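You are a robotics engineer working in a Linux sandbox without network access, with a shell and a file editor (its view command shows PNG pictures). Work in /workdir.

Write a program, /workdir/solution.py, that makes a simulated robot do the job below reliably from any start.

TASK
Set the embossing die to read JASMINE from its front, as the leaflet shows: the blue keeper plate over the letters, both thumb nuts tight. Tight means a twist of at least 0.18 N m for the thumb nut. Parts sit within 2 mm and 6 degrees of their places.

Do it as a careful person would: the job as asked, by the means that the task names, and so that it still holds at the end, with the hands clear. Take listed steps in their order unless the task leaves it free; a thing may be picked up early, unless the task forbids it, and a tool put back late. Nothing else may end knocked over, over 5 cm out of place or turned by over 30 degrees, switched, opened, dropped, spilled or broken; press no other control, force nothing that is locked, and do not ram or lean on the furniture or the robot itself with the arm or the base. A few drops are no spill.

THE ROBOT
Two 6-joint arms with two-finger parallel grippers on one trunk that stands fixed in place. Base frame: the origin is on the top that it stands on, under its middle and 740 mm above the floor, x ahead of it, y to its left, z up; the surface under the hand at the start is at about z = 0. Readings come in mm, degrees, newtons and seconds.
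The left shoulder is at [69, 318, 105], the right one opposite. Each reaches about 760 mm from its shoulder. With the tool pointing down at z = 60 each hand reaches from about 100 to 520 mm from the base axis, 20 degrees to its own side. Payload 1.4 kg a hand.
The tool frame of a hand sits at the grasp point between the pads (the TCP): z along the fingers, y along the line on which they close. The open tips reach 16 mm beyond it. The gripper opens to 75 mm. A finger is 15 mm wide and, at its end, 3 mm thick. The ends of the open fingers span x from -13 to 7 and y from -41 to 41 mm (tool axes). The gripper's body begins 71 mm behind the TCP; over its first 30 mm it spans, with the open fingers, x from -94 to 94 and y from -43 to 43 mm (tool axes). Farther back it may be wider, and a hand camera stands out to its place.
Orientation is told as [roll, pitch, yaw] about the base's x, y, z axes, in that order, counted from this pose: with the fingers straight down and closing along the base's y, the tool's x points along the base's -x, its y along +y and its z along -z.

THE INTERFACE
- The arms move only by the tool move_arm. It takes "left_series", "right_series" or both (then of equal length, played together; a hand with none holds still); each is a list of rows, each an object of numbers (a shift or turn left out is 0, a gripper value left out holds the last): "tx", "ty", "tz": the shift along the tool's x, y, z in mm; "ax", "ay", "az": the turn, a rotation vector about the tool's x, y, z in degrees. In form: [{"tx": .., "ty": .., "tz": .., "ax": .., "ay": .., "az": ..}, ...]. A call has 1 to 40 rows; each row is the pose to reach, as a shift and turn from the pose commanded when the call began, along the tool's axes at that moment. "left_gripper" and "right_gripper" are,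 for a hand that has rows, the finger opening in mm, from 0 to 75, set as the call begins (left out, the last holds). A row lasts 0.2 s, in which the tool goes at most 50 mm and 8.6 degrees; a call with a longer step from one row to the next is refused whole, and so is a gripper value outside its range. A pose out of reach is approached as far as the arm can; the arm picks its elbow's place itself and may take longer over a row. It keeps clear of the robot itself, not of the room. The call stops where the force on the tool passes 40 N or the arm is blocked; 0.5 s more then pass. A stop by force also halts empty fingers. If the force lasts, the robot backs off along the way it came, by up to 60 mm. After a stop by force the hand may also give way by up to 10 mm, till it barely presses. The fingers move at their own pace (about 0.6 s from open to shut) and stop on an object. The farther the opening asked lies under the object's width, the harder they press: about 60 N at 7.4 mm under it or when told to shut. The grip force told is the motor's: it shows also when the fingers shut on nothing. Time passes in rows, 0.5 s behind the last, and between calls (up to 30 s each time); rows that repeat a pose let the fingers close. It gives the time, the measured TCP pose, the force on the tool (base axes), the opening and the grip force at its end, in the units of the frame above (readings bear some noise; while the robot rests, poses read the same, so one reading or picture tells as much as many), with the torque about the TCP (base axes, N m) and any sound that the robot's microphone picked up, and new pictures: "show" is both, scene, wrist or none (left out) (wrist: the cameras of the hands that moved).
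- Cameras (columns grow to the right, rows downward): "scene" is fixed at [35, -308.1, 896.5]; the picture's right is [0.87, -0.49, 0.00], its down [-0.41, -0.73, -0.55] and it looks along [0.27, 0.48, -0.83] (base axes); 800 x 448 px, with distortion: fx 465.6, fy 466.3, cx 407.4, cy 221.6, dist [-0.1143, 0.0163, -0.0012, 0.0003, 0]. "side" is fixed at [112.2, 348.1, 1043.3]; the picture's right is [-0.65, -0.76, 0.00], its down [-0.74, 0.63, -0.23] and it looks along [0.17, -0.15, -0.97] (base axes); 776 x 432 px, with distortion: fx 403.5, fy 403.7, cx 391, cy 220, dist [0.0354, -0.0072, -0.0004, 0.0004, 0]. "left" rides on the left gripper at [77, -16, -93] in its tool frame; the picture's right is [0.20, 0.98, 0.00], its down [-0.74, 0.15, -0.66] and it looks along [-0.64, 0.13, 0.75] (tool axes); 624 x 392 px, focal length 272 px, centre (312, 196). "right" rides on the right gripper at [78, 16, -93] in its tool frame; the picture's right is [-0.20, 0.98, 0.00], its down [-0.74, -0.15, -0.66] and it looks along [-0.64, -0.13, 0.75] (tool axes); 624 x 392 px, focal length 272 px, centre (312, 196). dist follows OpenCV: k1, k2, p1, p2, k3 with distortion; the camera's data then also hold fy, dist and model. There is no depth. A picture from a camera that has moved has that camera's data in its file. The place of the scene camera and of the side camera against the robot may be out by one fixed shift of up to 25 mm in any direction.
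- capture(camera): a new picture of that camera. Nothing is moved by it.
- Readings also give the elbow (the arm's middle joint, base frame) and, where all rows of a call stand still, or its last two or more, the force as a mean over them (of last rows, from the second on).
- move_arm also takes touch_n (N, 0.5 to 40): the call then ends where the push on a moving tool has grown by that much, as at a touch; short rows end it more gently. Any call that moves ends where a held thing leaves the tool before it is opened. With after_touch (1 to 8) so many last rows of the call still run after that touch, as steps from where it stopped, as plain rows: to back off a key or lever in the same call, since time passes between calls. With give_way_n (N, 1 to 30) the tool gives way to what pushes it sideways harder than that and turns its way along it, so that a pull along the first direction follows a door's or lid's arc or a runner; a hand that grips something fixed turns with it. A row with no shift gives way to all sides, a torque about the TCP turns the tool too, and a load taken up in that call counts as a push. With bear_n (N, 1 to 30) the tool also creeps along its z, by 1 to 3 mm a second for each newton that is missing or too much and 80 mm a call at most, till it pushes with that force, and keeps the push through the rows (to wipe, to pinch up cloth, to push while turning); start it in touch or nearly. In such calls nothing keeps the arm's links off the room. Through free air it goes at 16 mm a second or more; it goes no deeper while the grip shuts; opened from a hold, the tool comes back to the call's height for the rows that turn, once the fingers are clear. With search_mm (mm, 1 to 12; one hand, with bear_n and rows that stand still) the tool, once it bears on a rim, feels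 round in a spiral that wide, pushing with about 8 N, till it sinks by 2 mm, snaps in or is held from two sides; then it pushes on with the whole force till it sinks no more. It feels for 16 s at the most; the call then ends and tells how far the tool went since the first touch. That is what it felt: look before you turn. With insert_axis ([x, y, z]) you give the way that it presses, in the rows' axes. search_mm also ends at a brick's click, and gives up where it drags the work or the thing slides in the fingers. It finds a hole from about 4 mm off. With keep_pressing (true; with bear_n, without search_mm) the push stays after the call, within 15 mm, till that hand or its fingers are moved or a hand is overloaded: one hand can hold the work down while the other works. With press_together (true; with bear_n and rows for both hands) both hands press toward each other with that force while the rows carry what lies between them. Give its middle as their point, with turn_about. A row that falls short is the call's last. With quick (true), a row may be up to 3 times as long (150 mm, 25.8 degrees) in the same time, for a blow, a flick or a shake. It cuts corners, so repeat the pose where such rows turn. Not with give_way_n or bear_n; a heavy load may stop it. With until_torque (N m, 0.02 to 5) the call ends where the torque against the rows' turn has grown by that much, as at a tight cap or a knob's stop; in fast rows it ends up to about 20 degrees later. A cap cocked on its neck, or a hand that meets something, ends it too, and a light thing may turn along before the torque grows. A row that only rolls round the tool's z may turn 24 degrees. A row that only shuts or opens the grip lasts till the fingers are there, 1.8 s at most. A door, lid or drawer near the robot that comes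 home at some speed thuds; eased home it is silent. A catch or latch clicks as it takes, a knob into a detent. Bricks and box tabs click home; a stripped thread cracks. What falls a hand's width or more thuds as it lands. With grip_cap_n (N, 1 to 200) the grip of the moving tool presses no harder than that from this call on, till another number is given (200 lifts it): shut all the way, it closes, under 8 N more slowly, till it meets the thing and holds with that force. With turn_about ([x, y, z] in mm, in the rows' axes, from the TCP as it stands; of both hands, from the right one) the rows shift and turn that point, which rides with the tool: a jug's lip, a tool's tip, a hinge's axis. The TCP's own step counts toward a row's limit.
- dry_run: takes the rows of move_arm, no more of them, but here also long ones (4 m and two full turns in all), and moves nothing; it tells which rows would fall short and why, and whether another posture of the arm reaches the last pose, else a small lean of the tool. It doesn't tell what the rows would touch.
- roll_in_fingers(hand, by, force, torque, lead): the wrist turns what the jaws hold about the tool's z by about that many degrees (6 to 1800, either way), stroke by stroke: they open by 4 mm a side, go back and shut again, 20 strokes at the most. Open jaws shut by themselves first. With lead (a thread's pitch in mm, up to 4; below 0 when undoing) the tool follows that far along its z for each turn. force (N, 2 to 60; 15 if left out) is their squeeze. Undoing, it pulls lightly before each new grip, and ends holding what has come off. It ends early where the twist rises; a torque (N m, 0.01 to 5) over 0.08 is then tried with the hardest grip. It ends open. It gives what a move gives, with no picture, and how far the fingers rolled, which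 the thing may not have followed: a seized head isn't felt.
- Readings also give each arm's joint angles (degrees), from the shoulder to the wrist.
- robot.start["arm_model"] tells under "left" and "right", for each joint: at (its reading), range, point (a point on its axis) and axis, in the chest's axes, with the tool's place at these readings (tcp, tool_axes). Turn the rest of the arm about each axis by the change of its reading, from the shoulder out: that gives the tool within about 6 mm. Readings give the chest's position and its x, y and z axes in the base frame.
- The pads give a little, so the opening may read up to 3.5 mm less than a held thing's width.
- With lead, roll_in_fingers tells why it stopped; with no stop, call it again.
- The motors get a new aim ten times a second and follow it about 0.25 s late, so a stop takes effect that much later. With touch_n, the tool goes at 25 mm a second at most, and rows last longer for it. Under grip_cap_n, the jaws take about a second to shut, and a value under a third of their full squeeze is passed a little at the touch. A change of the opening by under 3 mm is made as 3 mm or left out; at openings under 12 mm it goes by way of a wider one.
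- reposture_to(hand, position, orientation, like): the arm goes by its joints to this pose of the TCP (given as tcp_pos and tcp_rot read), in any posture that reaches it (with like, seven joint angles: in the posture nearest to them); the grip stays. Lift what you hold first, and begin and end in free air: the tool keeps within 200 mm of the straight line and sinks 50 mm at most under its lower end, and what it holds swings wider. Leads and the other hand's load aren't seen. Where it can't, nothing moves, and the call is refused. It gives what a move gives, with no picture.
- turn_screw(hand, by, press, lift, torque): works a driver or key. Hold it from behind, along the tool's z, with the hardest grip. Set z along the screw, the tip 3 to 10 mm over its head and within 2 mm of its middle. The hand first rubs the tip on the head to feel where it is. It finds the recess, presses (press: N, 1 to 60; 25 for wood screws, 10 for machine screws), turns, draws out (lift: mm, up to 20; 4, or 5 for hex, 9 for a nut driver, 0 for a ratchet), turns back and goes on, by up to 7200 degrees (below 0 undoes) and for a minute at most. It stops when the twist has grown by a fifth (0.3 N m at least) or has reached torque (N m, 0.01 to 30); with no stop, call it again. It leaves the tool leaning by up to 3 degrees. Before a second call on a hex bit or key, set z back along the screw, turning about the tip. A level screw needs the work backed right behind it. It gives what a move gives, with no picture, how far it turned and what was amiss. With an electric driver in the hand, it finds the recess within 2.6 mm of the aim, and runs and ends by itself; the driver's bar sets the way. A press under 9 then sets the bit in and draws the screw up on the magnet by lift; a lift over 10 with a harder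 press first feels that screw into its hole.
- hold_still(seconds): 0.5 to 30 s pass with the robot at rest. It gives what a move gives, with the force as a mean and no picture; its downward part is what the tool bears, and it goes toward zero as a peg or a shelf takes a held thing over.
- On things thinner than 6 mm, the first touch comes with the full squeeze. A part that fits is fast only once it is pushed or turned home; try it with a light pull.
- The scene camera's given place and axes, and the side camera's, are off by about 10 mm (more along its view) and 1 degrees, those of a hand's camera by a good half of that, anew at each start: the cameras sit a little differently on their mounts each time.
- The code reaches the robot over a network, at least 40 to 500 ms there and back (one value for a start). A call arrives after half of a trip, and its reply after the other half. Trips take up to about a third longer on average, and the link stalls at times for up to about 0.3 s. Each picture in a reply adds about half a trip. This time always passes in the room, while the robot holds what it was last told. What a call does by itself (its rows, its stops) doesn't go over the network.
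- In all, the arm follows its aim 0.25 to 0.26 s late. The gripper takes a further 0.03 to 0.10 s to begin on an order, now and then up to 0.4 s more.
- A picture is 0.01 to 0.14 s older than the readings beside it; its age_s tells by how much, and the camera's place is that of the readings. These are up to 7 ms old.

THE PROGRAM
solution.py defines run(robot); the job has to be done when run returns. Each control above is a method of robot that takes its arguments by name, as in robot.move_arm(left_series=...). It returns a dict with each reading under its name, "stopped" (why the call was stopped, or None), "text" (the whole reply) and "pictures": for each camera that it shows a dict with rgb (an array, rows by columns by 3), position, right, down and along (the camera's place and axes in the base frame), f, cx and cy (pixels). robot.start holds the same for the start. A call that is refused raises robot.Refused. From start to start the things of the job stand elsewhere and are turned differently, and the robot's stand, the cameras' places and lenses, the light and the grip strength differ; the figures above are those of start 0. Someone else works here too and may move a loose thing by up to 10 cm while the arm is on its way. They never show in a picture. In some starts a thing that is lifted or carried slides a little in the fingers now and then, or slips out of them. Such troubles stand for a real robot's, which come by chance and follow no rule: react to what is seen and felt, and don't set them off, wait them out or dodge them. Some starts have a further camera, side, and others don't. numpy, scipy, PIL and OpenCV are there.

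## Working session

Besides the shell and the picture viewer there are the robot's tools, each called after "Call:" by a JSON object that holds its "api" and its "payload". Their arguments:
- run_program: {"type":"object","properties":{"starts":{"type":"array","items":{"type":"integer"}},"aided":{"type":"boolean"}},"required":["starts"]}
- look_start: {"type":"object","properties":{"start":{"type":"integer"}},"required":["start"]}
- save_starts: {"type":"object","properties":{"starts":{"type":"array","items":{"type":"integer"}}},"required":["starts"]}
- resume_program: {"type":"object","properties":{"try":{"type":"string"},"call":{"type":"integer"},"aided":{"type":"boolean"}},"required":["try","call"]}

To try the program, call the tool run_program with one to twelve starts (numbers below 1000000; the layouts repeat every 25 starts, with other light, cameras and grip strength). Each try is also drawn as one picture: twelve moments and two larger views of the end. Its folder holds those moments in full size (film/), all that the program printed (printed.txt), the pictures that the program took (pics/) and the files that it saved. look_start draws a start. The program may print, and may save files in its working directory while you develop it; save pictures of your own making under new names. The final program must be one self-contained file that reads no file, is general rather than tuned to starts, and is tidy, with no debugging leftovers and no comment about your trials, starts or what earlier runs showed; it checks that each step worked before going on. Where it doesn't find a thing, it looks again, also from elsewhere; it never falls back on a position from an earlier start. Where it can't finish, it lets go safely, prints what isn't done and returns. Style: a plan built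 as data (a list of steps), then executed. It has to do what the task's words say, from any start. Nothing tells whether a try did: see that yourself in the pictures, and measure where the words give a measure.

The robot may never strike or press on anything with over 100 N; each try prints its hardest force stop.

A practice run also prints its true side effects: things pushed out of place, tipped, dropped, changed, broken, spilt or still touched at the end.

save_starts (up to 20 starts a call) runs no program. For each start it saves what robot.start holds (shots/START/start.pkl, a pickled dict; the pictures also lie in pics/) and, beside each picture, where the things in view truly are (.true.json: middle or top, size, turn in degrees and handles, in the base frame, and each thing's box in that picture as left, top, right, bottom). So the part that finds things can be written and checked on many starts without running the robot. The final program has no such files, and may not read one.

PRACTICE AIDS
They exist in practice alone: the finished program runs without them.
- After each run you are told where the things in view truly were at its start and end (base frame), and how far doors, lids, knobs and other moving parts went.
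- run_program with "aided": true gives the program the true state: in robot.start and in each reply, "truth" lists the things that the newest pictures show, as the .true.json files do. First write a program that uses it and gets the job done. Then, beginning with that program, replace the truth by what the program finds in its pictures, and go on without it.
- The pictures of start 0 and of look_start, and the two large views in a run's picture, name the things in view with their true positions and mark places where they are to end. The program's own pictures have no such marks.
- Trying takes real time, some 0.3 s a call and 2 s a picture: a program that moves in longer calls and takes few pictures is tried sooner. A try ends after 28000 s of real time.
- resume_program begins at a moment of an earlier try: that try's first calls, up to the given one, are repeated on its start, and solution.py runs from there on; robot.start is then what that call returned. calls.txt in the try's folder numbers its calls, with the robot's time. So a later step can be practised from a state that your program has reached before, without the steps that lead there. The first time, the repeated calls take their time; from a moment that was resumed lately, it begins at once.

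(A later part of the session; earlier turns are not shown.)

```bash
cd /workdir; cat src/32_* src/34_* src/35_* src/36_*
```

```text
# ---------------------------------------------------------------- fitting a shape's edges to a picture

LIGHT, GREEN, BLUE, BRASS, ANY = range(5)
CUES = np.array([[0.3, 0.45, 0.25, 0], [-0.6, 1.7, -1.1, 0], [-1, 0, 1, 0], [0.75, 0.15, -0.9, 0.8], [0.3, 0.45, 0.25, 0]])


def edge(a, b, side, cue=LIGHT, step=2.5, weight=1.0):
    """Samples of a straight edge: point, tangent, the way in which the cue rises, cue and weight."""
    a, b = np.array(a, float), np.array(b, float)
    length = norm(b - a)
    count = max(1, int((length - 1.5) / step))
    samples = np.tile([*(a + b) / 2, *(b - a) / length, *side, cue, weight], (count, 1))
    samples[:, :3] += (np.arange(count) - (count - 1) / 2)[:, None] * step * samples[:, 3:6]
    return samples


def rectangle(x0, x1, y0, y1, z, outward, cue=LIGHT, step=2.5, weight=1.0):
    """The four edges of a level rectangle; the cue rises outward (1) or inward (-1)."""
    corners = [(x0, y0, z), (x1, y0, z), (x1, y1, z), (x0, y1, z)]
    sides = outward * np.array([(0, -1, 0), (1, 0, 0), (0, 1, 0), (-1, 0, 0)])
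    return np.vstack([edge(corners[k], corners[(k + 1) % 4], sides[k], cue, step, weight) for k in range(4)])


def circle(x, radius, z, outward, cue, count=24, weight=1.0):
    angles = np.arange(count) * 2 * np.pi / count
    return np.array([[x + radius * c, radius * s, z, -s, c, 0, outward * c, outward * s, 0, cue, weight]
                     for c, s in zip(np.cos(angles), np.sin(angles))])


def flanks(x, radius, z0, z1, eye, outward, cue, step=2.0, weight=1.0):
    """The two outlines of an upright cylinder, seen from eye."""
    toward = np.arctan2(eye[1], eye[0] - x)
    spread = np.arccos(min(1.0, radius / max(np.hypot(eye[1], eye[0] - x), 1e-6)))
    ways = [np.array([np.cos(toward + s * spread), np.sin(toward + s * spread), 0]) for s in (-1, 1)]
    return np.vstack([edge(radius * w + (x, 0, z0), radius * w + (x, 0, z1), outward * w, cue, step, weight)
                      for w in ways])


def behind_boxes(points, eye, boxes, margin=-0.05):
    """Which points are hidden from the eye by boxes (x0, x1, y0, y1, z0, z1)."""
    boxes = np.asarray(boxes, float).reshape(-1, 3, 2)
    rays = eye - points
    rays = np.where(np.abs(rays) < 1e-9, 1e-9, rays)[:, None]
    a, b = (boxes[:, :, 0] - margin - points[:, None]) / rays, (boxes[:, :, 1] + margin - points[:, None]) / rays
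    enter, leave = np.minimum(a, b).max(-1), np.maximum(a, b).min(-1)
    return ((enter < leave) & (leave > 0) & (enter < 1)).any(1)


def seek_edges(view, samples, reach):
    """For edge samples in the camera's axes: their normals in the picture, how far along them
    the edge truly lies, and how plain it is."""
    at = view.pixels(samples[:, :3])
    along = view.pixels(samples[:, :3] + 0.1 * samples[:, 3:6]) - at
    along /= np.linalg.norm(along, axis=1, keepdims=True) + 1e-12
    normals = along[:, ::-1] * (1, -1)
    rising = ((view.pixels(samples[:, :3] + 0.1 * samples[:, 6:9]) - at) * normals).sum(1)
    normals *= np.where(rising < 0, -1, 1)[:, None]
    offsets = np.arange(-int(2 * reach) - 2, int(2 * reach) + 3) / 2
    lines = at[:, None] + offsets[None, :, None] * normals[:, None]
    colours = sum(view.sample(view.soft, lines + shift * along[:, None]) for shift in (-1.5, -0.5, 0.5, 1.5)) / 4
    cues = samples[:, 9].astype(int)
    profiles = (colours * CUES[cues][:, None]).sum(-1)
    slopes = (profiles[:, 2:] - profiles[:, :-2]) / (colours[..., :3].mean((1, 2))[:, None] + 25)
    slopes[cues == ANY] = np.abs(slopes[cues == ANY])
    offsets = offsets[2:-2]
    before, middle, after = slopes[:, :-2], slopes[:, 1:-1], slopes[:, 2:]
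    peaks = np.where((middle >= before) & (middle > after), np.maximum(middle, 0), 0)
    pick = np.argmax(np.sqrt(peaks) * np.exp(-0.5 * (offsets / reach) ** 2), 1)
    rows = np.arange(len(pick))
    a, b, c = before[rows, pick], middle[rows, pick], after[rows, pick]
    distance = offsets[pick] + 0.25 * np.clip((a - c) / np.minimum(a - 2 * b + c, -1e-9), -1, 1)
    return at, normals, distance, peaks[rows, pick]


def placed(samples, p):
    result = samples.copy()
    result[:, :3] = apply(p, samples[:, :3])
    result[:, 3:6], result[:, 6:9] = samples[:, 3:6] @ p[:3, :3].T, samples[:, 6:9] @ p[:3, :3].T
    return result


class Fit:
    """A fitted pose with its information matrix (shift and turn about its origin, base axes),
    the share of edge samples that agree, and their number."""

    def __init__(self, where, information, share, count):
        self.pose, self.information, self.share, self.count = where, information, share, count

    def merit(self):
        return self.count * (2 - 1 / max(self.share, 0.05)) if self.count else -np.inf


def fit(views, shape, guess, spread, reaches=(7, 5, 3.5, 2.5, 2), hidden=None, noise=0.5):
    """Move a shape from its guessed pose onto its edges in the views. shape(eye, view) gives the edge samples
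    seen from eye, spread tells how far off the guess may be, hidden(points, eye) what other things hide."""
    prior = np.diag(1 / np.asarray(spread, float) ** 2) if np.ndim(spread) == 1 else spread
    where, information, agree = guess, np.zeros((6, 6)), np.zeros(0)
    for reach in reaches:
        found = []
        for view in views:
            eye = view.camera[:3, 3]
            samples = shape(apply(inverse(where), eye), view)
            points = apply(where, samples[:, :3])
            keep = view.looks("clear", points) > 0.99
            if hidden is not None:
                keep &= ~hidden(points, eye)
            if keep.sum() > 3:
                samples = samples[keep]
                at, normals, distance, plain = seek_edges(view, placed(samples, inverse(view.camera) @ where), reach)
                weights = samples[:, 10] * ramp(plain, 0.012, 0.06)
                found.append((view, samples[:, :3], at + normals * distance[:, None], normals, weights))
        if not found:
            break
        normals, weights = np.vstack([f[3] for f in found]), np.concatenate([f[4] for f in found])
        for _ in range(4):
            misses, slopes = [], []
            for view, points, targets, across, _ in found:
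                points = apply(where, points)
                at = view.project(points)
                misses.append(((targets - at) * across).sum(1))
                slope = np.stack([((view.project(points + 0.01 * axis) - at) * across).sum(1) * 100
                                  for axis in np.eye(3)], 1)
                slopes.append(np.c_[slope, np.radians(np.cross(points - where[:3, 3], slope))])
            misses, slopes = np.concatenate(misses), np.vstack(slopes)
            trust = weights / (1 + (misses / (0.1 + 0.22 * reach)) ** 2) ** 1.5 / noise ** 2
            information = slopes.T @ (slopes * trust[:, None])
            step = np.linalg.solve(information + prior, slopes.T @ (trust * misses) + prior @ gap(where, guess))
            where = moved(where, step)
        agree = (np.abs(misses) < 0.8) & (weights > 0.1)
    return Fit(where, information, float(agree.mean()) if len(agree) else 0.0, int(agree.sum()))


# ---------------------------------------------------------------- the shapes of the parts and of the fingers

# The die: origin in the middle of its top, x from the first pocket to the last, its front at -y.
DIE_TOP, DIE_HALF = 24.0, (126.0, 32.0)
POCKETS, POCKET_DEPTH = [20.0 * k for k in range(-3, 4)], 10.0
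MOUTH, THROAT = (8.92, 12.9, 0.0), (8.32, 12.4, -1.15)  # half sizes and heights of a pocket's chamfer
STUDS, STUD_RADIUS, STUD_HEIGHT = (-106.0, 106.0), 3.85, 26.0


def die_boxes():
    (length, width), (a, b, _) = DIE_HALF, MOUTH
    walls = [-length] + [x + s * a for x in POCKETS for s in (-1, 1)] + [length]
    return ([(-length, length, -width, width, -DIE_TOP, -POCKET_DEPTH)]
            + [(-length, length, y0, y1, -POCKET_DEPTH - 1, 0) for y0, y1 in ((-width, -b), (b, width))]
            + [(x0, x1, -b - 1, b + 1, -POCKET_DEPTH - 1, 0) for x0, x1 in zip(walls[::2], walls[1::2])])


def pocket_edges(eye):
    """The rim of each pocket and, on the walls that face the eye, the foot of the chamfer and of the wall."""
    (a, b, _), (c, d, z) = MOUTH, THROAT
    rims = np.vstack([rectangle(x - a, x + a, -b, b, 0, 1) for x in POCKETS])
    walls = np.vstack([rectangle(x - c, x + c, -d, d, level, way, weight=weight)
                       for x in POCKETS for level, way, weight in ((z, 1, 1), (-POCKET_DEPTH, -1, 0.5))])
    slant = ((walls[:, :3] - eye) * walls[:, 6:9]).sum(1) * np.where(walls[:, 2] == z, 1, -1)
    return np.vstack([rims, walls[slant > np.where(walls[:, 2] == z, 0.5, 0.05) * eye[2]]])


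def die_shape(eye, view):
    (length, width), parts = DIE_HALF, [pocket_edges(eye)]
    for k, side in enumerate([(0, -1, 0), (1, 0, 0), (0, 1, 0), (-1, 0, 0)]):
        corners = [(-length, -width), (length, -width), (length, width), (-length, width)]
        (x0, y0), (x1, y1) = corners[k], corners[(k + 1) % 4]
        facing = np.dot(side, eye - (x0, y0, 0)) > 0
        parts.append(edge((x0, y0, 0), (x1, y1, 0), side, ANY if facing else GREEN, 3.0))
        if facing and side[0] == 0:
            parts.append(edge((x0, y0, 0.7 - DIE_TOP), (x1, y1, 0.7 - DIE_TOP), side, ANY, 4.0, 0.5))
    samples = np.vstack(parts)
    posts = [(x - 5, x + 5, -5, 5, 0, STUD_HEIGHT + 1) for x in STUDS]
    samples = samples[~behind_boxes(samples[:, :3], eye, die_boxes() + posts)]
    return np.vstack([samples] + [flanks(x, STUD_RADIUS, 4, STUD_HEIGHT - 1, eye, 1, ANY) for x in STUDS])


# A letter block: origin in the middle of its sole, x to the letter's right, y to its top.
BLOCK_BOXES = [(-8, 8, -12, 12, 0, 8.3), (-8, 8, -9, 9, 7, 26)]
BLOCK_SECTION = [(-12, 0), (12, 0), (12, 8.3), (9, 8.3), (9, 26), (-9, 26), (-9, 8.3), (-12, 8.3)]
LETTER_TOP, STROKE = 28.85, 1.3
STROKES = {
    "J": [[(-0.8, 6.2), (4.3, 6.2), (4.3, -2.5), (3, -5.2), (0, -6.2), (-3, -5.2), (-4.5, -2.5)]],
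    "A": [[(-5.2, -6.2), (0, 6.2), (5.2, -6.2)], [(-3.4, -2), (3.4, -2)]],
    "S": [[(4.3, 4), (2.5, 5.8), (0, 6.2), (-3, 5.5), (-4.4, 3.3), (-3, 1), (3, -1), (4.4, -3.3), (3, -5.5),
           (0, -6.2), (-2.5, -5.8), (-4.3, -4)]],
    "M": [[(-5.2, -6.2), (-5.2, 6.2), (0, -2), (5.2, 6.2), (5.2, -6.2)]],
    "I": [[(-2.6, 6.2), (2.6, 6.2)], [(0, 6.2), (0, -6.2)], [(-2.6, -6.2), (2.6, -6.2)]],
    "N": [[(-4.6, -6.2), (-4.6, 6.2), (4.6, -6.2), (4.6, 6.2)]],
    "E": [[(4.3, 6.2), (-4.5, 6.2), (-4.5, -6.2), (4.3, -6.2)], [(-4.5, 0), (3, 0)]],
    "T": [[(-5, 6.2), (5, 6.2)], [(0, 6.2), (0, -6.2)]],
    "O": [[(5.2 * np.cos(a), 6.2 * np.sin(a)) for a in np.linspace(0, 2 * np.pi, 13)]],
    "L": [[(-4, 6.2), (-4, -6.2), (4.3, -6.2)]],
}


def stroke_ends(letter):
    return np.array([(a, b) for line in STROKES[letter] for a, b in zip(line, line[1:])], float)


def stroke_distance(letter, points):
    ends = stroke_ends(letter)
    way, to = ends[:, 1] - ends[:, 0], points[:, None, :2] - ends[:, 0]
    along = np.clip((to * way).sum(-1) / (way * way).sum(-1), 0, 1)
    return np.linalg.norm(to - along[..., None] * way, axis=-1).min(1)


def letter_edges(letter, eye):
    """The outline of a raised letter, on the sides that face away from the eye."""
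    parts = []
    for a, b in stroke_ends(letter):
        across = np.r_[(b - a)[::-1] * (1, -1), 0] / norm(b - a)
        for side in (across, -across):
            weight = 0.7 if side @ eye < 0.25 * eye[2] else 0.15
            parts.append(edge((*a, LETTER_TOP) + STROKE * side, (*b, LETTER_TOP) + STROKE * side, -side,
                              step=1.8, weight=weight))
    samples = np.vstack(parts)
    return samples[stroke_distance(letter, samples) > STROKE - 0.1]


def block_shape(letter=None, outline=LIGHT):
    corners = list(zip(BLOCK_SECTION, BLOCK_SECTION[1:] + BLOCK_SECTION[:1]))
    normals = [np.array([0, z1 - z0, y0 - y1]) / np.hypot(z1 - z0, y1 - y0) for (y0, z0), (y1, z1) in corners]

    def shape(eye, view):
        parts = []
        for k, ((y0, z0), (y1, z1)) in enumerate(corners):
            seen, seen_before = (normals[n] @ (eye - (0, y0, z0)) > 0 for n in (k, k - 1))
            if seen and seen_before:
                parts.append(edge((-8, y0, z0), (8, y0, z0), normals[k] - normals[k - 1], ANY, 2, 0.4))
            elif seen != seen_before and k not in (3, 6):
                parts.append(edge((-8, y0, z0), (8, y0, z0), normals[k - 1 if seen else k], outline, 2))
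            for x in (-8, 8):
                end_seen = x * eye[0] > 64
                if seen != end_seen:
                    parts.append(edge((x, y0, z0), (x, y1, z1), normals[k] if end_seen else (x / 8, 0, 0), outline, 2))
                elif seen:
                    parts.append(edge((x, y0, z0), (x, y1, z1), normals[k] - (x / 8, 0, 0), ANY, 2, 0.3))
        samples = np.vstack(parts)
        samples = samples[~behind_boxes(samples[:, :3], eye, BLOCK_BOXES + [(-4.5, 4.5, -6, 6, 26.5, LETTER_TOP)])]
        return np.vstack([samples, letter_edges(letter, eye)]) if letter and eye[2] > 40 else samples
    return shape


# The keeper plate and the thumb nut: origin in the middle of the underside.
PLATE_HALF, PLATE_TOP, WINDOW_HALF, PLATE_HOLE = (124.0, 24.0), 8.0, (69.9, 10.3), 4.3
PLATE_BOXES = [(-124, 124, -24, -10.3, 0, 8), (-124, 124, 10.3, 24, 0, 8),
               (-124, -69.9, -11, 11, 0, 8), (69.9, 124, -11, 11, 0, 8)]
NUT_RADIUS, NUT_HUB, NUT_TOP, NUT_HOLE = 14.2, 6.3, 18.0, 4.0


def plate_shape(eye, view):
    parts = []
    for (a, b), outward in ((PLATE_HALF, 1), (WINDOW_HALF, -1)):
        corners = [(-a, -b), (a, -b), (a, b), (-a, b), (-a, -b)]
        for p, q, side in zip(corners, corners[1:], outward * np.array([(0, -1, 0), (1, 0, 0), (0, 1, 0), (-1, 0, 0)])):
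            facing = side @ (eye - (*p, 0)) > 0
            z = 0.3 if facing else PLATE_TOP
            parts.append(edge((*p, z), (*q, z), -side, BLUE, 3))
            if facing:
                parts.append(edge((*p, PLATE_TOP), (*q, PLATE_TOP), -side, ANY, 3, 0.3))
    samples = np.vstack(parts)
    samples = samples[~behind_boxes(samples[:, :3], eye, PLATE_BOXES)]
    return np.vstack([samples] + [circle(x, PLATE_HOLE, PLATE_TOP, 1, ANY, 16) for x in STUDS])


def nut_shape(eye, view):
    top, under = (circle(0, NUT_RADIUS, z, -1, BRASS, 36) for z in (NUT_TOP, NUT_HUB))
    near = ((eye - top[:, :3]) * top[:, 6:9]).sum(1) < 0
    top[near, 9:] = ANY, 0.4
    return np.vstack([top, under[near], circle(0, NUT_HOLE, NUT_TOP, 1, ANY, 16),
                      flanks(0, NUT_RADIUS, NUT_HUB, NUT_TOP, eye, -1, BRASS)])


# ---------------------------------------------------------------- how the things look from afar

def leaflet_line(z, x0, x1):
    """Points across the leaning leaflet at one height, on both sides of its middle."""
    xs = np.arange(x0, x1, 6.0)
    return grid(np.r_[-xs, xs], [(z - 133) * 0.49], z)


def letter_pattern(letter):
    points = patch(7, 8, LETTER_TOP, step=0.7)
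    distance = stroke_distance(letter, points)
    return [("ink", 1, points[distance < 1]), ("ink", -1, points[distance > 2])]


PATTERNS = {
    "die": [("grey", 0.6, patch(122, 29, -2)), ("grey", 0.1, patch(138, 10, -19, hole=(128, 99))),
            ("table", 0.35, patch(120, 56, -14, hole=(999, 40))), ("table", 0.15, patch(168, 40, -14, hole=(150, 99))),
            ("table", -0.5, patch(122, 29, -2)), ("grey", -0.2, patch(120, 50, -14, hole=(999, 38)))],
    "tray": [("grey", 0.45, patch(136, 64, 10)), ("table", -0.5, patch(136, 64, 10)),
             ("table", 0.55, patch(160, 87, 7, hole=(146, 73))), ("dark", 0.2, patch(105, 40, 20))],
    "plate": [("blue", 0.8, patch(122, 22, 8, hole=(74, 12))), ("blue", -0.3, patch(66, 4, 6)),
              ("blue", -0.6, patch(142, 44, 6, hole=(130, 31))), ("table", 0.2, patch(142, 48, -4, hole=(132, 36)))],
    "nut": [("brass", 0.7, ring(4, 12, 14)), ("brass", -0.7, ring(24, 32, 10)), ("table", 0.3, ring(24, 36, 10))],
    "block": [("dark", 0.8, patch(7, 8, 24, step=1.5)), ("ink", 1, patch(5, 6, LETTER_TOP, step=1.5)),
              ("dark", -0.6, ring(24, 30, 14)), ("ink", -1, ring(11, 16, LETTER_TOP))],
    "leaflet": [("paper", 0.2, leaflet_line(z, 0, 205)) for z in (8, 70, 135, 200, 259)]
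               + [("paper", -0.1, leaflet_line(z, 218, 250)) for z in (40, 135, 230)]
               + [("paper", -0.25, leaflet_line(282, 0, 205)), ("table", 0.25, leaflet_line(-14, 0, 205))],
    **{letter: letter_pattern(letter) for letter in STROKES},
}
LEVELS = {"die": (DIE_TOP,), "tray": (0,), "plate": (14, 0), "nut": (0,), "block": (2,), "leaflet": (0,)}


# A finger: tool axes, y counted outward from its pad.
FINGER_OUTER = np.array([(6.64, 2.81, 14.13), (6.87, 5.53, -2.5), (7.54, 6.8, -12.32), (8.39, 22.75, -52.81)])
FINGER_BACK = np.array([(1.06, 0, 16.45), (-4.84, 0, 16.2), (-17.47, 0, 2.12), (-38.35, 1.29, -21.89),
                        (-53.33, 2.24, -38.79)])
FINGER_FRONT = np.array([(7.13, 0, 14.15), (8.11, 0.08, -0.23), (0.79, 1.27, -29.58), (0.38, 2.69, -58.04)])
FINGER_TIP = np.array([5.91, 1.0, 16.23])


def finger_shape(eye, view):
    parts = []
    for side in (-1, 1):
        inner = FINGER_BACK if side * eye[1] < view.opening / 2 else FINGER_FRONT
        samples = np.vstack([edge(a, b, (0, way, 0), step=2.0) for line, way in ((FINGER_OUTER, 1), (inner, -1))
                             for a, b in zip(line, line[1:])] + [[*FINGER_TIP, 0, 1, 0, -0.6, 0, 0.8, LIGHT, 3]])
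        samples[:, 1] += view.opening / 2
        samples[:, [1, 4, 7]] *= side
        parts.append(samples)
    return np.vstack(parts)


def mask_fingers(view, mount, opening):
    """Strike the gripper's own pixels from a hand camera's view."""
    base = [(x, y, -66) for x in (9, -90) for y in (2, 24)]
    finger = np.vstack([FINGER_OUTER, FINGER_BACK, FINGER_FRONT, FINGER_TIP, base]) + (0, opening / 2, 0)
    body = [(x, y, z) for x in (-94, 14) for y in (-50, 50) for z in (-64, -95)]
    covered = np.zeros(view.clear.shape, np.uint8)
    for points in (finger, finger * (1, -1, 1), body):
        hull = cv2.convexHull(np.rint(view.pixels(apply(inverse(mount), points))).astype(np.int32))
        cv2.fillConvexPoly(covered, hull, 1)
    view.clear = 1 - cv2.dilate(covered, np.ones((7, 7), np.uint8)).astype(np.float32)
    view.clear[[0, 1, -2, -1]] = view.clear[:, [0, 1, -2, -1]] = 0


def find_mount(views, told):
    """The hand camera's true place on the tool, from the outline of the fingers."""
    across, along = np.arange(-22, 23, 1.5), np.arange(-30, 31, 3)
    shifts = np.stack(np.meshgrid(across, across, along), -1).reshape(-1, 3)
    score = 0
    for view in views[:2]:
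        samples = placed(finger_shape(told[:3, 3], view)[::2], inverse(told))
        light = np.log(view.soft[..., :3].mean(2) + 10)
        outside, inside = (view.sample(light, view.pixels(samples[:, :3] + s * samples[:, 6:9] + shifts[:, None]))
                           for s in (1.5, -1.5))
        score = score + np.clip(outside - inside, -0.5, 0.5).sum(1)
    for view in views:
        view.camera = told
    lever = np.eye(6)
    lever[:3, 3:] = np.radians(np.cross(np.eye(3), told[:3, 3]).T)
    prior = lever.T @ np.diag(1 / np.array([10, 10, 10, 0.6, 0.6, 0.6]) ** 2) @ lever
    result = fit(views, finger_shape, pose(told[:3, :3] @ shifts[np.argmax(score)]), prior, (7, 6, 5, 4, 3, 2, 2))
    return inverse(result.pose) @ told, result.share
```

```bash
cd /workdir; cat src/40_* src/50_*
```

```text
# ---------------------------------------------------------------- the things on the bench, and room to move

SOLIDS = {
    "die": [(-126, 126, -32, 32, -DIE_TOP, 0), (-148, 148, -16, 16, -DIE_TOP, -10)]
           + [(x - 4, x + 4, -4, 4, 0, STUD_HEIGHT) for x in STUDS],
    "tray": [(-140, 140, -68, 68, 0, 4)] + [(-140, 140, y - 3, y + 3, 0, 14) for y in (-65, 65)]
            + [(x - 3, x + 3, -68, 68, 0, 14) for x in (-137, 137)],
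    "block": [(-8, 8, -12, 12, 0, 8.3), (-8, 8, -9, 9, 7, 29)],
    "rest": [(-91, 91, -7, 7, 0, 14)] + [(x - 6, x + 6, -36, 36, 0, 14) for x in (-85, 85)],
    "plate": [(-124, 124, -24, 24, 0, PLATE_TOP)],
    "nut": [(-13.5, 13.5, -13.5, 13.5, 0, NUT_TOP)],
    "leaflet": [(-210, 210, 0.49 * z - 64, 127 - 0.2 * z, z, z + 19) for z in range(0, 266, 19)],
    "pole": [(-42, 42, -42, 42, 0, 75), (-22, 22, -22, 22, 0, 900)],
}
# Balls (x, y, z, radius) that cover a finger, y counted outward from its pad, and the rest of the hand.
FINGER_BALLS = np.array([(x, y, z, r) for xs, y, z, r in (
    ((4.5, -3), 1.5, 14.3, 2), ((4, -4, -11), 2.3, 6, 3), ((3, -8, -19), 3, -4, 4), ((2, -13, -27), 4, -15, 5.5),
    ((0, -19, -37), 7, -28, 8), ((-3, -26, -48), 10, -43, 11), ((-5, -30, -56, -80), 11, -60, 14)) for x in xs])
HAND_BALLS = np.array([(x, y, -82, 13) for x in (-77, -53, -29, -5) for y in (-35, 35)]
                      + [(x, y, -98, 27) for x in (-66, -20) for y in (-16, 16)]
                      + [(-44, 0, -130, 42), (-44, 0, -170, 45), (25, 0, -108, 20), (52, 0, -106, 20)]
                      + [(84, y, -95, 11.5) for y in (-20, 0, 20)] + [(72, y, -108, 19) for y in (-15, 15)], float)
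LINK_BALLS = [(1, (0, 0, z), 52) for z in (0, 66, 132, 198)] + [(2, (0, 0, 0), 58)] \
    + [(2, (x, 0, 60), 50) for x in (45, 95, 145, 195, 245)] + [(3, (60, 0, 0), 52)]


class Thing:
    """Something on the bench. Its margin tells how far off its pose may be."""

    def __init__(self, kind, where, margin=0.0, letter=None):
        self.kind, self.pose, self.margin, self.letter = kind, where, margin, letter
        self.seat = None  # its place on the die, once it is there

    def __str__(self):
        return f"letter {self.letter or 'block'}" if self.kind == "block" else self.kind

    def balls(self):
        """Balls that cover the thing while it is carried."""
        if self.kind == "plate":
            return np.array([(x, y, 4, 6) for x in np.linspace(-119, 119, 13) for y in (-19, 19)])
        return np.array([(0, 0, 9, 13.0), (0, 0, 19 if self.kind == "block" else 9, 12)])

    def distance(self, points):
        boxes = np.array(SOLIDS[self.kind], float).reshape(-1, 3, 2)
        outside = np.abs(apply(inverse(self.pose), points)[..., None, :] - boxes.mean(2)) - np.ptp(boxes, axis=2) / 2
        distances = np.linalg.norm(np.maximum(outside, 0), axis=-1) + np.minimum(outside.max(-1), 0)
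        return distances.min(-1) - self.margin

    def shape(self, held=False):
        if self.kind == "block":
            return block_shape(self.letter, ANY if held else LIGHT)
        return {"die": die_shape, "plate": plate_shape, "nut": nut_shape}[self.kind]

    def hides(self, points, eye):
        local = inverse(self.pose)
        return behind_boxes(apply(local, points), apply(local, eye), SOLIDS[self.kind], 0.5)


def apart(thing, other):
    return norm(thing.pose[:2, 3] - other.pose[:2, 3])


def arm_balls(links, tools, opening, extra=()):
    """Centres and radii of balls that cover an arm; extra balls ride with its tool."""
    finger = FINGER_BALLS + (0, opening / 2, 0, 0)
    hand = np.vstack([finger, finger * (1, -1, 1, 1), HAND_BALLS, *extra])
    centres = [apply(tools, hand[:, :3])] + [apply(links[k], at)[:, None] for k, at, _ in LINK_BALLS]
    return np.concatenate(centres, 1), np.r_[hand[:, 3], [radius for _, _, radius in LINK_BALLS]]


def clearance(centres, radii, things, others=None, wary=0.0, enough=60.0):
    """For each set of balls: how far it keeps from the bench top, the things and other balls; wary swells the things."""
    free = np.minimum(centres[..., 2] - radii, enough)
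    for thing in things:
        extent = norm(np.abs(np.reshape(SOLIDS[thing.kind], (-1, 3, 2))).max((0, 2))) + thing.margin + enough
        near = np.linalg.norm(centres - thing.pose[:3, 3], axis=-1) - radii < extent
        if near.any():
            free[near] = np.minimum(free[near], thing.distance(centres[near]) - radii[np.nonzero(near)[1]] - wary)
    for centre, radius in zip(*others) if others else ():
        free = np.minimum(free, np.linalg.norm(centres - centre, axis=-1) - radii - radius)
    return free.min(1)


def between(a, b, step):
    return np.linspace(a, b, int(np.abs(b - a).max() / step) + 2)


def shortest_way(nodes, passable):
    """The cheapest chain of passable joint-space legs from the first node to the last, or None."""
    costs = np.linalg.norm((nodes[:, None] - nodes) * (1, 1, 0.8, 0.5, 0.4, 0.25), axis=-1) + 4
    checked = set()
    for _ in range(400):
        total, before = dijkstra(costs, indices=0, return_predecessors=True)
        if not np.isfinite(total[-1]):
            return None
        chain = [len(nodes) - 1]
        while chain[0]:
            chain.insert(0, before[chain[0]])
        for leg in zip(chain, chain[1:]):
            if leg not in checked and not passable(nodes[leg[0]], nodes[leg[1]]):
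                costs[leg] = np.inf
                break
            checked.add(leg)
        else:
            return nodes[chain]
    return None


# ---------------------------------------------------------------- one arm and its hand

# What is wrong with an arm's readings: six joint offsets, six sags, six plays,
# an offset of the tool, and a shift of the base.
ERROR_MEAN = np.r_[np.zeros(12), -0.2, np.zeros(14)]
ERROR_SPREAD = np.array([1.5, 1.5, 2, 3.5, 3, 2.5, 0.01, 0.6, 0.6, 0.8, 0.8, 0.4,
                         0.15, 0.1, 0.1, 0.1, 0.15, 0.15, 1.2, 1.2, 1.5, 0.5, 0.5, 0.5, 5, 5, 0.5])
LAG = np.array([0.2, 0.7, 0.5, 0.45, 0.3, 0.4])  # how far friction keeps the joints behind their command
TREMOR = np.array([0.3, 0.7, -0.7, 0.55, 0.4, 0.5])  # a shake of the joints that just overcomes it
STIFFNESS = np.array([80, 80, 80, 10, 10, 10]) * np.radians(1000)  # N mm a degree
WEIGHTS = {"block": 0.4, "nut": 0.7, "plate": 3.0}


class Trouble(Exception):
    """A step did not go as it should."""


def levers(side, joints, point=(0, 0, 0)):
    """The torque on each joint from a unit weight at a point of the tool."""
    links = link_poses(side, joints)
    return np.stack([(apply(link, axis) - link[..., :3, 3]) * np.cross(UP, apply(links[-1], point) - link[..., :3, 3])
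                     for link, axis in zip(links, joint_layout(side)[1])], -2).sum(-1)


def joint_errors(side, joints, errors, push=0.0):
    return errors[..., :6] + errors[..., 6:12] * levers(side, joints) / 300 + errors[..., 12:18] * push


def true_tool(side, joints, errors, push=0.0):
    tool = link_poses(side, joints + joint_errors(side, joints, errors, push))[-1] @ nudge(errors[..., 18:24])
    return shifted(tool, errors[..., 24:])


def camera_of(picture):
    return pose(picture["position"], Rotation.from_matrix(
        np.array([picture[k] for k in ("right", "down", "along")]).T).as_matrix())


class Hand:
    """Moves an arm in true poses, and keeps track of its readings, its command and what it holds."""

    def __init__(self, robot, side, things):
        self.robot, self.side, self.things = robot, side, things
        self.other, self.load, self.hold = None, None, None
        self.parked, self.doubt = False, 4.0  # doubt: by how many degrees the tool may be misread
        self.errors, self.command, self.anchored = ERROR_MEAN, None, False
        self.note(robot.start)
        self.command = self.reading
        self.mount = self.told_mount = inverse(self.reading) @ camera_of(robot.start["pictures"][side])
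        self.goal, self.open_view = self.tool, View(robot.start["pictures"][side])
        mask_fingers(self.open_view, self.mount, 75)

    def note(self, reply):
        def told(name):
            return reply[f"{self.side}_{name}"]
        self.reply, self.width, self.force = reply, told("gripper_width"), np.array(told("wrist_force"))
        self.torque = np.array(told("wrist_torque"))
        axes = Rotation.from_euler("xyz", told("tcp_rot"), degrees=True).as_matrix() @ TOOL_DOWN
        self.reading = pose(told("tcp_pos"), axes)
        self.joints = solve_joints(self.side, self.reading)
        if not np.isfinite(self.joints).all():
            self.joints = np.delete(np.array(told("joint angles"), float), 2)
        self.push = np.zeros(6) if self.command is None else np.nan_to_num(
            np.tanh((solve_joints(self.side, self.command) - self.joints) / 0.3))

    @property
    def tool(self):
        return true_tool(self.side, self.joints, self.errors, self.push)

    @property
    def base(self):
        return joint_layout(self.side)[0][0]

    def aim(self, tool):
        """The joint readings at which the tool truly has this pose."""
        joints = solve_joints(self.side, shifted(tool, -self.errors[24:]) @ inverse(nudge(self.errors[18:24])))
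        return joints - joint_errors(self.side, joints - self.errors[:6], self.errors)

    # -------- what is possible

    def balls(self, joints, opening=None, loaded=True):
        load = self.load if loaded else None
        extra = [np.c_[apply(self.hold, load.balls()[:, :3]), load.balls()[:, 3]]] if load else []
        joints = np.atleast_2d(joints)
        return arm_balls(link_poses(self.side, joints + self.errors[:6]), true_tool(self.side, joints, self.errors),
                         self.width if opening is None else opening, extra)

    def room(self, joints, opening=None, ignore=(), alone=False, wary=0.0):
        """How far the arm keeps from everything, in each of these postures; alone leaves out the other arm and the load."""
        centres, radii = self.other.balls(self.other.joints)
        others = None if alone else (centres[0][radii > 18], radii[radii > 18] + 25)
        things = [thing for thing in self.things if thing not in (self.load, self.other.load, *ignore)]
        return clearance(*self.balls(joints, opening, not alone), things, others, wary)

    def sees(self, tools, points):
        """For each pose of the tool: the share of the points that its camera has in view past the open fingers."""
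        pixels = self.open_view.pixels(apply(inverse(tools @ self.mount), points))
        return View.sample(self.open_view.clear, pixels).mean(1)

    def leeway(self, joints):
        """How many degrees each posture keeps from the ends of the joints' ranges and from a straight elbow."""
        limits = JOINT_LIMITS + np.array([0, 0, 17, 0, 8, 0])[:, None] * (1, 0) - np.eye(6)[4][:, None] * (0, 8)
        return np.nan_to_num(np.minimum(joints - limits[:, 0], limits[:, 1] - joints).min(-1), nan=-99)

    def way_to(self, goal):
        """Postures that lead from the present one to the goal without coming close to anything."""
        ends = np.array([self.joints, goal])
        tools, rooms = true_tool(self.side, ends, self.errors), self.room(ends)

        def passable(a, b):
            postures = between(a, b, 1.2)
            away = np.linalg.norm(link_poses(self.side, postures)[-1][:, None, :3, 3]
                                  - link_poses(self.side, ends)[-1][:, :3, 3], axis=-1)
            return (self.room(postures) >= np.minimum((rooms - 1.5 + 0.12 * away).min(1), 22)).all()

        if passable(*ends):
            return ends
        nodes = []
        for tool, joints in zip(tools, ends):
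            inward = (self.base - tool[:3, 3]) * (1, 1, 0)
            steps = [up * UP + back * inward / norm(inward) for up in (30, 70, 140, 230) for back in (0, 60, 140)]
            steps += [shift + 30 * UP for shift in grid((-70, 0, 70), (-70, 0, 70), 0)]
            nodes += list(self.aim(shifted(tool, steps)))
            nodes += [(joints[0], *bend, 90, joints[5]) for bend in ((-25, 135, 60), (-10, 90, 70), (15, 55, 70))]
        nodes = np.vstack([nodes, np.random.default_rng(0).uniform(
            (ends[:, 0].min() - 25, -35, 45, 0, 70, -90), (ends[:, 0].max() + 25, 45, 145, 85, 110, 90), (60, 6))])
        nodes = nodes[self.leeway(nodes) > 2]
        way = shortest_way(np.vstack([ends[0], nodes[self.room(nodes) > 0], goal]), passable)
        if way is None:
            raise Trouble(f"the {self.side} arm finds no free way")
        return way

    # -------- moving

    def play(self, poses, opening=None, may_stop=False, **options):
        """Run rows through these poses, which are given as the arm reads them."""
        self.anchor()
        if opening is not None:
            options[f"{self.side}_gripper"] = float(opening)
        ends = np.concatenate([self.command[None], poses])
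        parts = (np.linalg.norm(gap(ends[:-1], ends[1:]).reshape(-1, 2, 3), axis=2) / (48, 8.3)).max(1) // 1 + 1
        poses = [moved(a, gap(a, b) * (k + 1) / n) for a, b, n in zip(ends, ends[1:], parts) for k in range(int(n))]
        for first in range(0, len(poses), 40):
            part = np.array(poses[first:first + 40])
            steps = inverse(self.command) @ part
            rows = [dict(zip(("tx", "ty", "tz", "ax", "ay", "az"), row))
                    for row in np.c_[steps[:, :3, 3], rot_vector(steps)].tolist()]
            reply = self.robot.move_arm(**{f"{self.side}_series": rows}, **options)
            self.command = part[-1]
            self.note(reply)
            if reply["stopped"] or "out of reach" in reply["text"]:
                self.anchored = False
            if reply["stopped"]:
                if not may_stop:
                    raise Trouble(f"the {self.side} arm was stopped: {reply['stopped']}")
                return reply["stopped"]
        return None

    def anchor(self):
        """After a call that fell short: command the pose that is read, so that the command is known again."""
        if not self.anchored:
            angles = Rotation.from_matrix(self.reading[:3, :3] @ TOOL_DOWN).as_euler("xyz", degrees=True)
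            self.command = self.reading
            with contextlib.suppress(self.robot.Refused):
                self.note(self.robot.reposture_to(hand=self.side, position=self.reading[:3, 3].tolist(),
                                                  orientation=angles.tolist(), like=self.reply[f"{self.side}_joint angles"]))
                self.anchored = True

    def drive(self, postures, press=0.0, **options):
        """One row for each posture, commanded so that the soft joints bear the load and press down with press."""
        if self.load:
            postures = postures - WEIGHTS[self.load.kind] * levers(self.side, postures, self.hold[:3, 3]) / STIFFNESS
        postures = postures + press * levers(self.side, postures, TIP) / STIFFNESS
        return self.play(link_poses(self.side, postures)[-1], **options)

    def follow(self, postures, step=30.0, **options):
        """Move through postures, with rows of at most step mm that start and end gently and lead the friction."""
        postures = np.vstack([between(a, b, 0.5)[:-1] for a, b in zip(postures, postures[1:])] + [postures[-1]])
        poses = link_poses(self.side, postures)[-1]
        gaps = gap(poses[:-1], poses[1:])
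        length = np.r_[0, np.cumsum(np.maximum.reduce([
            np.linalg.norm(gaps[:, :3], axis=1) / step, np.linalg.norm(gaps[:, 3:], axis=1) / 7,
            np.abs(np.diff(postures, axis=0)).max(1) / 8]))]
        count = int(length[-1]) + 2
        marks = np.clip((np.arange(count + 1) - 0.5) / (count - 1), 0, 1) * length[-1]
        rows = np.stack([np.interp(marks, length, postures[:, k]) for k in range(6)], 1)
        leads = itertools.accumulate(np.diff(rows, axis=0), lambda lead, change: np.clip(lead + 4 * change, -LAG, LAG),
                                     initial=np.zeros(6))
        return self.drive(rows[1:] + np.array(list(leads))[1:], **options)

    def travel(self, tool, parking=False, **options):
        """Move the tool to a pose by a free way, with the other arm parked."""
        goal = self.aim(tool)
        if self.leeway(goal) < 0:
            raise Trouble(f"the {self.side} arm cannot reach that far")
        if not parking:
            self.other.park()
        self.goal, self.parked = tool, False
        self.follow(self.way_to(goal), 25.0 if self.load else 40.0, **options)
        if not self.anchored or np.abs(self.joints - goal).max() > 2.5:
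            self.anchored = False
            self.follow(np.array([self.joints, goal]), 10.0)

    def park(self):
        """Draw the arm back to its own side."""
        if not self.parked:
            postures = np.array([(-swing, -18, 108, 65, 90, 0) for swing in (50, 70, 90, 110)], float)
            best = postures[np.argmax(self.room(postures, 75, alone=True))]
            self.travel(true_tool(self.side, best, self.errors), parking=True)
            self.parked = True

    def line(self, start, end, count):
        postures = self.aim(moved(start, np.linspace(0, 1, count + 1)[:, None] * gap(start, end)))
        if self.leeway(postures[1:]).min() < -1.5:
            raise Trouble(f"the {self.side} arm cannot reach that far")
        return np.where(np.isfinite(postures), postures, self.joints)

    def glide(self, tool, step=10.0, **options):
        """Move the tool in a straight line."""
        postures = self.line(self.tool, tool, int(norm(gap(self.tool, tool)) / 8) + 1)
        self.goal = tool
        return self.follow(postures, step, **options)

    def settle(self, tool, within=1.0, height=1.5, tries=4):
        """Bring the tool to a pose close by: a dying tremor shakes off the joints' friction."""
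        tremor = np.r_[np.linspace(2.4, 0.7, 11) * (-1) ** np.arange(11), 0][:, None] * TREMOR
        aim = tool
        for attempt in range(tries):
            miss = gap(self.tool, tool)
            if norm(miss[:2]) < within and abs(miss[2]) < height and norm(miss[3:]) < within:
                break
            aim = moved(aim, 0.8 * miss) if attempt else aim
            self.drive(self.line(self.tool, aim, 1)[-1] + tremor)
        self.goal = tool

    def grip(self, opening, **options):
        self.anchor()
        self.play([self.command] * 2, opening, **options)

    def look(self):
        self.anchor()
        self.play([self.command], show="wrist")
        view = View(self.reply["pictures"][self.side], self.tool @ self.mount)
        view.opening = self.width
        mask_fingers(view, self.mount, self.width)
        return view

    def learn_mount(self):
        """Find the camera's place on the tool, from the fingers nearly shut and open."""
        views = []
        for opening in (16, 75):
            self.grip(opening)
            views.insert(0, self.look())
            views[0].clear[:] = 1
        mount, share = find_mount(views, self.told_mount)
        self.mount = mount if share > 0.4 else self.told_mount.copy()


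class Calibration:
    """Learns the arms' errors from sightings of things that lie level at a known height, and of the fixed die."""

    def __init__(self, hands):
        self.hands, self.sightings, self.die = hands, [], None

    def add(self, hand, found, height, is_die=False):
        if sum(s[0] is hand and s[3] == is_die and norm(s[1] - hand.joints) < 6 for s in self.sightings) >= 2:
            return
        lever = np.eye(6)
        lever[:3, 3:] = np.radians(np.cross(np.eye(3), found.pose[:3, 3] - hand.tool[:3, 3]).T)
        spread = 6 * np.linalg.inv(found.information + np.eye(6) / 400) \
            + lever @ np.diag(np.array([0.5, 0.5, 0.6, 0.2, 0.2, 0.2]) ** 2) @ lever.T
        if not is_die:
            spread += np.diag([1e6, 1e6, 0, 0, 0, 1e6])
        elif self.die is None:
            self.die = np.r_[found.pose[:2, 3], yaw_of(found.pose)]
        self.sightings.append((hand, hand.joints, hand.push, is_die, inverse(hand.tool) @ found.pose,
                               flat(*found.pose[:2, 3], height, yaw_of(found.pose)),
                               np.linalg.inv(np.linalg.cholesky(spread))))
        self.solve()

    def turn_die(self):
        """The die turns out to stand the other way round."""
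        half_turn = flat(0, 0, 0, 180)
        self.die[2] += 180
        self.sightings = [(*s[:4], s[4] @ half_turn, s[5] @ half_turn, s[6]) for s in self.sightings]

    def misses(self, errors, dies):
        result = []
        for k, hand in enumerate(self.hands):
            own = [s[1:] for s in self.sightings if s[0] is hand]
            if own:
                joints, push, is_die, seen, level, weight = map(np.array, zip(*own))
                seen = true_tool(hand.side, joints, errors[:, k, None], push) @ seen
                result.append((weight @ gap(np.where(is_die[:, None, None], dies, level), seen)[..., None])[..., 0])
        return np.concatenate(result, 1)

    def solve(self):
        state = np.r_[self.hands[0].errors, self.hands[1].errors, np.zeros(3) if self.die is None else self.die]
        mean, prior = np.r_[ERROR_MEAN, ERROR_MEAN, state[-3:]], np.r_[ERROR_SPREAD, ERROR_SPREAD, [1e3] * 3] ** -2.0
        for turn in range(4):
            states = state + np.vstack([0 * state, 0.01 * np.eye(len(state))])
            misses = self.misses(states[:, :-3].reshape(len(states), 2, -1),
                                 flat(states[:, -3], states[:, -2], DIE_TOP, states[:, -1])[:, None])
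            trust = np.repeat(1 / (1 + (misses[0] ** 2).sum(1) / (12 if turn else 400)), 6)
            slopes = (misses[1:] - misses[0]).reshape(len(state), -1) * 100
            state = state + np.linalg.solve((slopes * trust) @ slopes.T + np.diag(prior),
                                            prior * (mean - state) - slopes @ (trust * misses[0].ravel()))
        self.hands[0].errors, self.hands[1].errors = state[:-3].reshape(2, -1)
        self.die = None if self.die is None else state[-3:]
```

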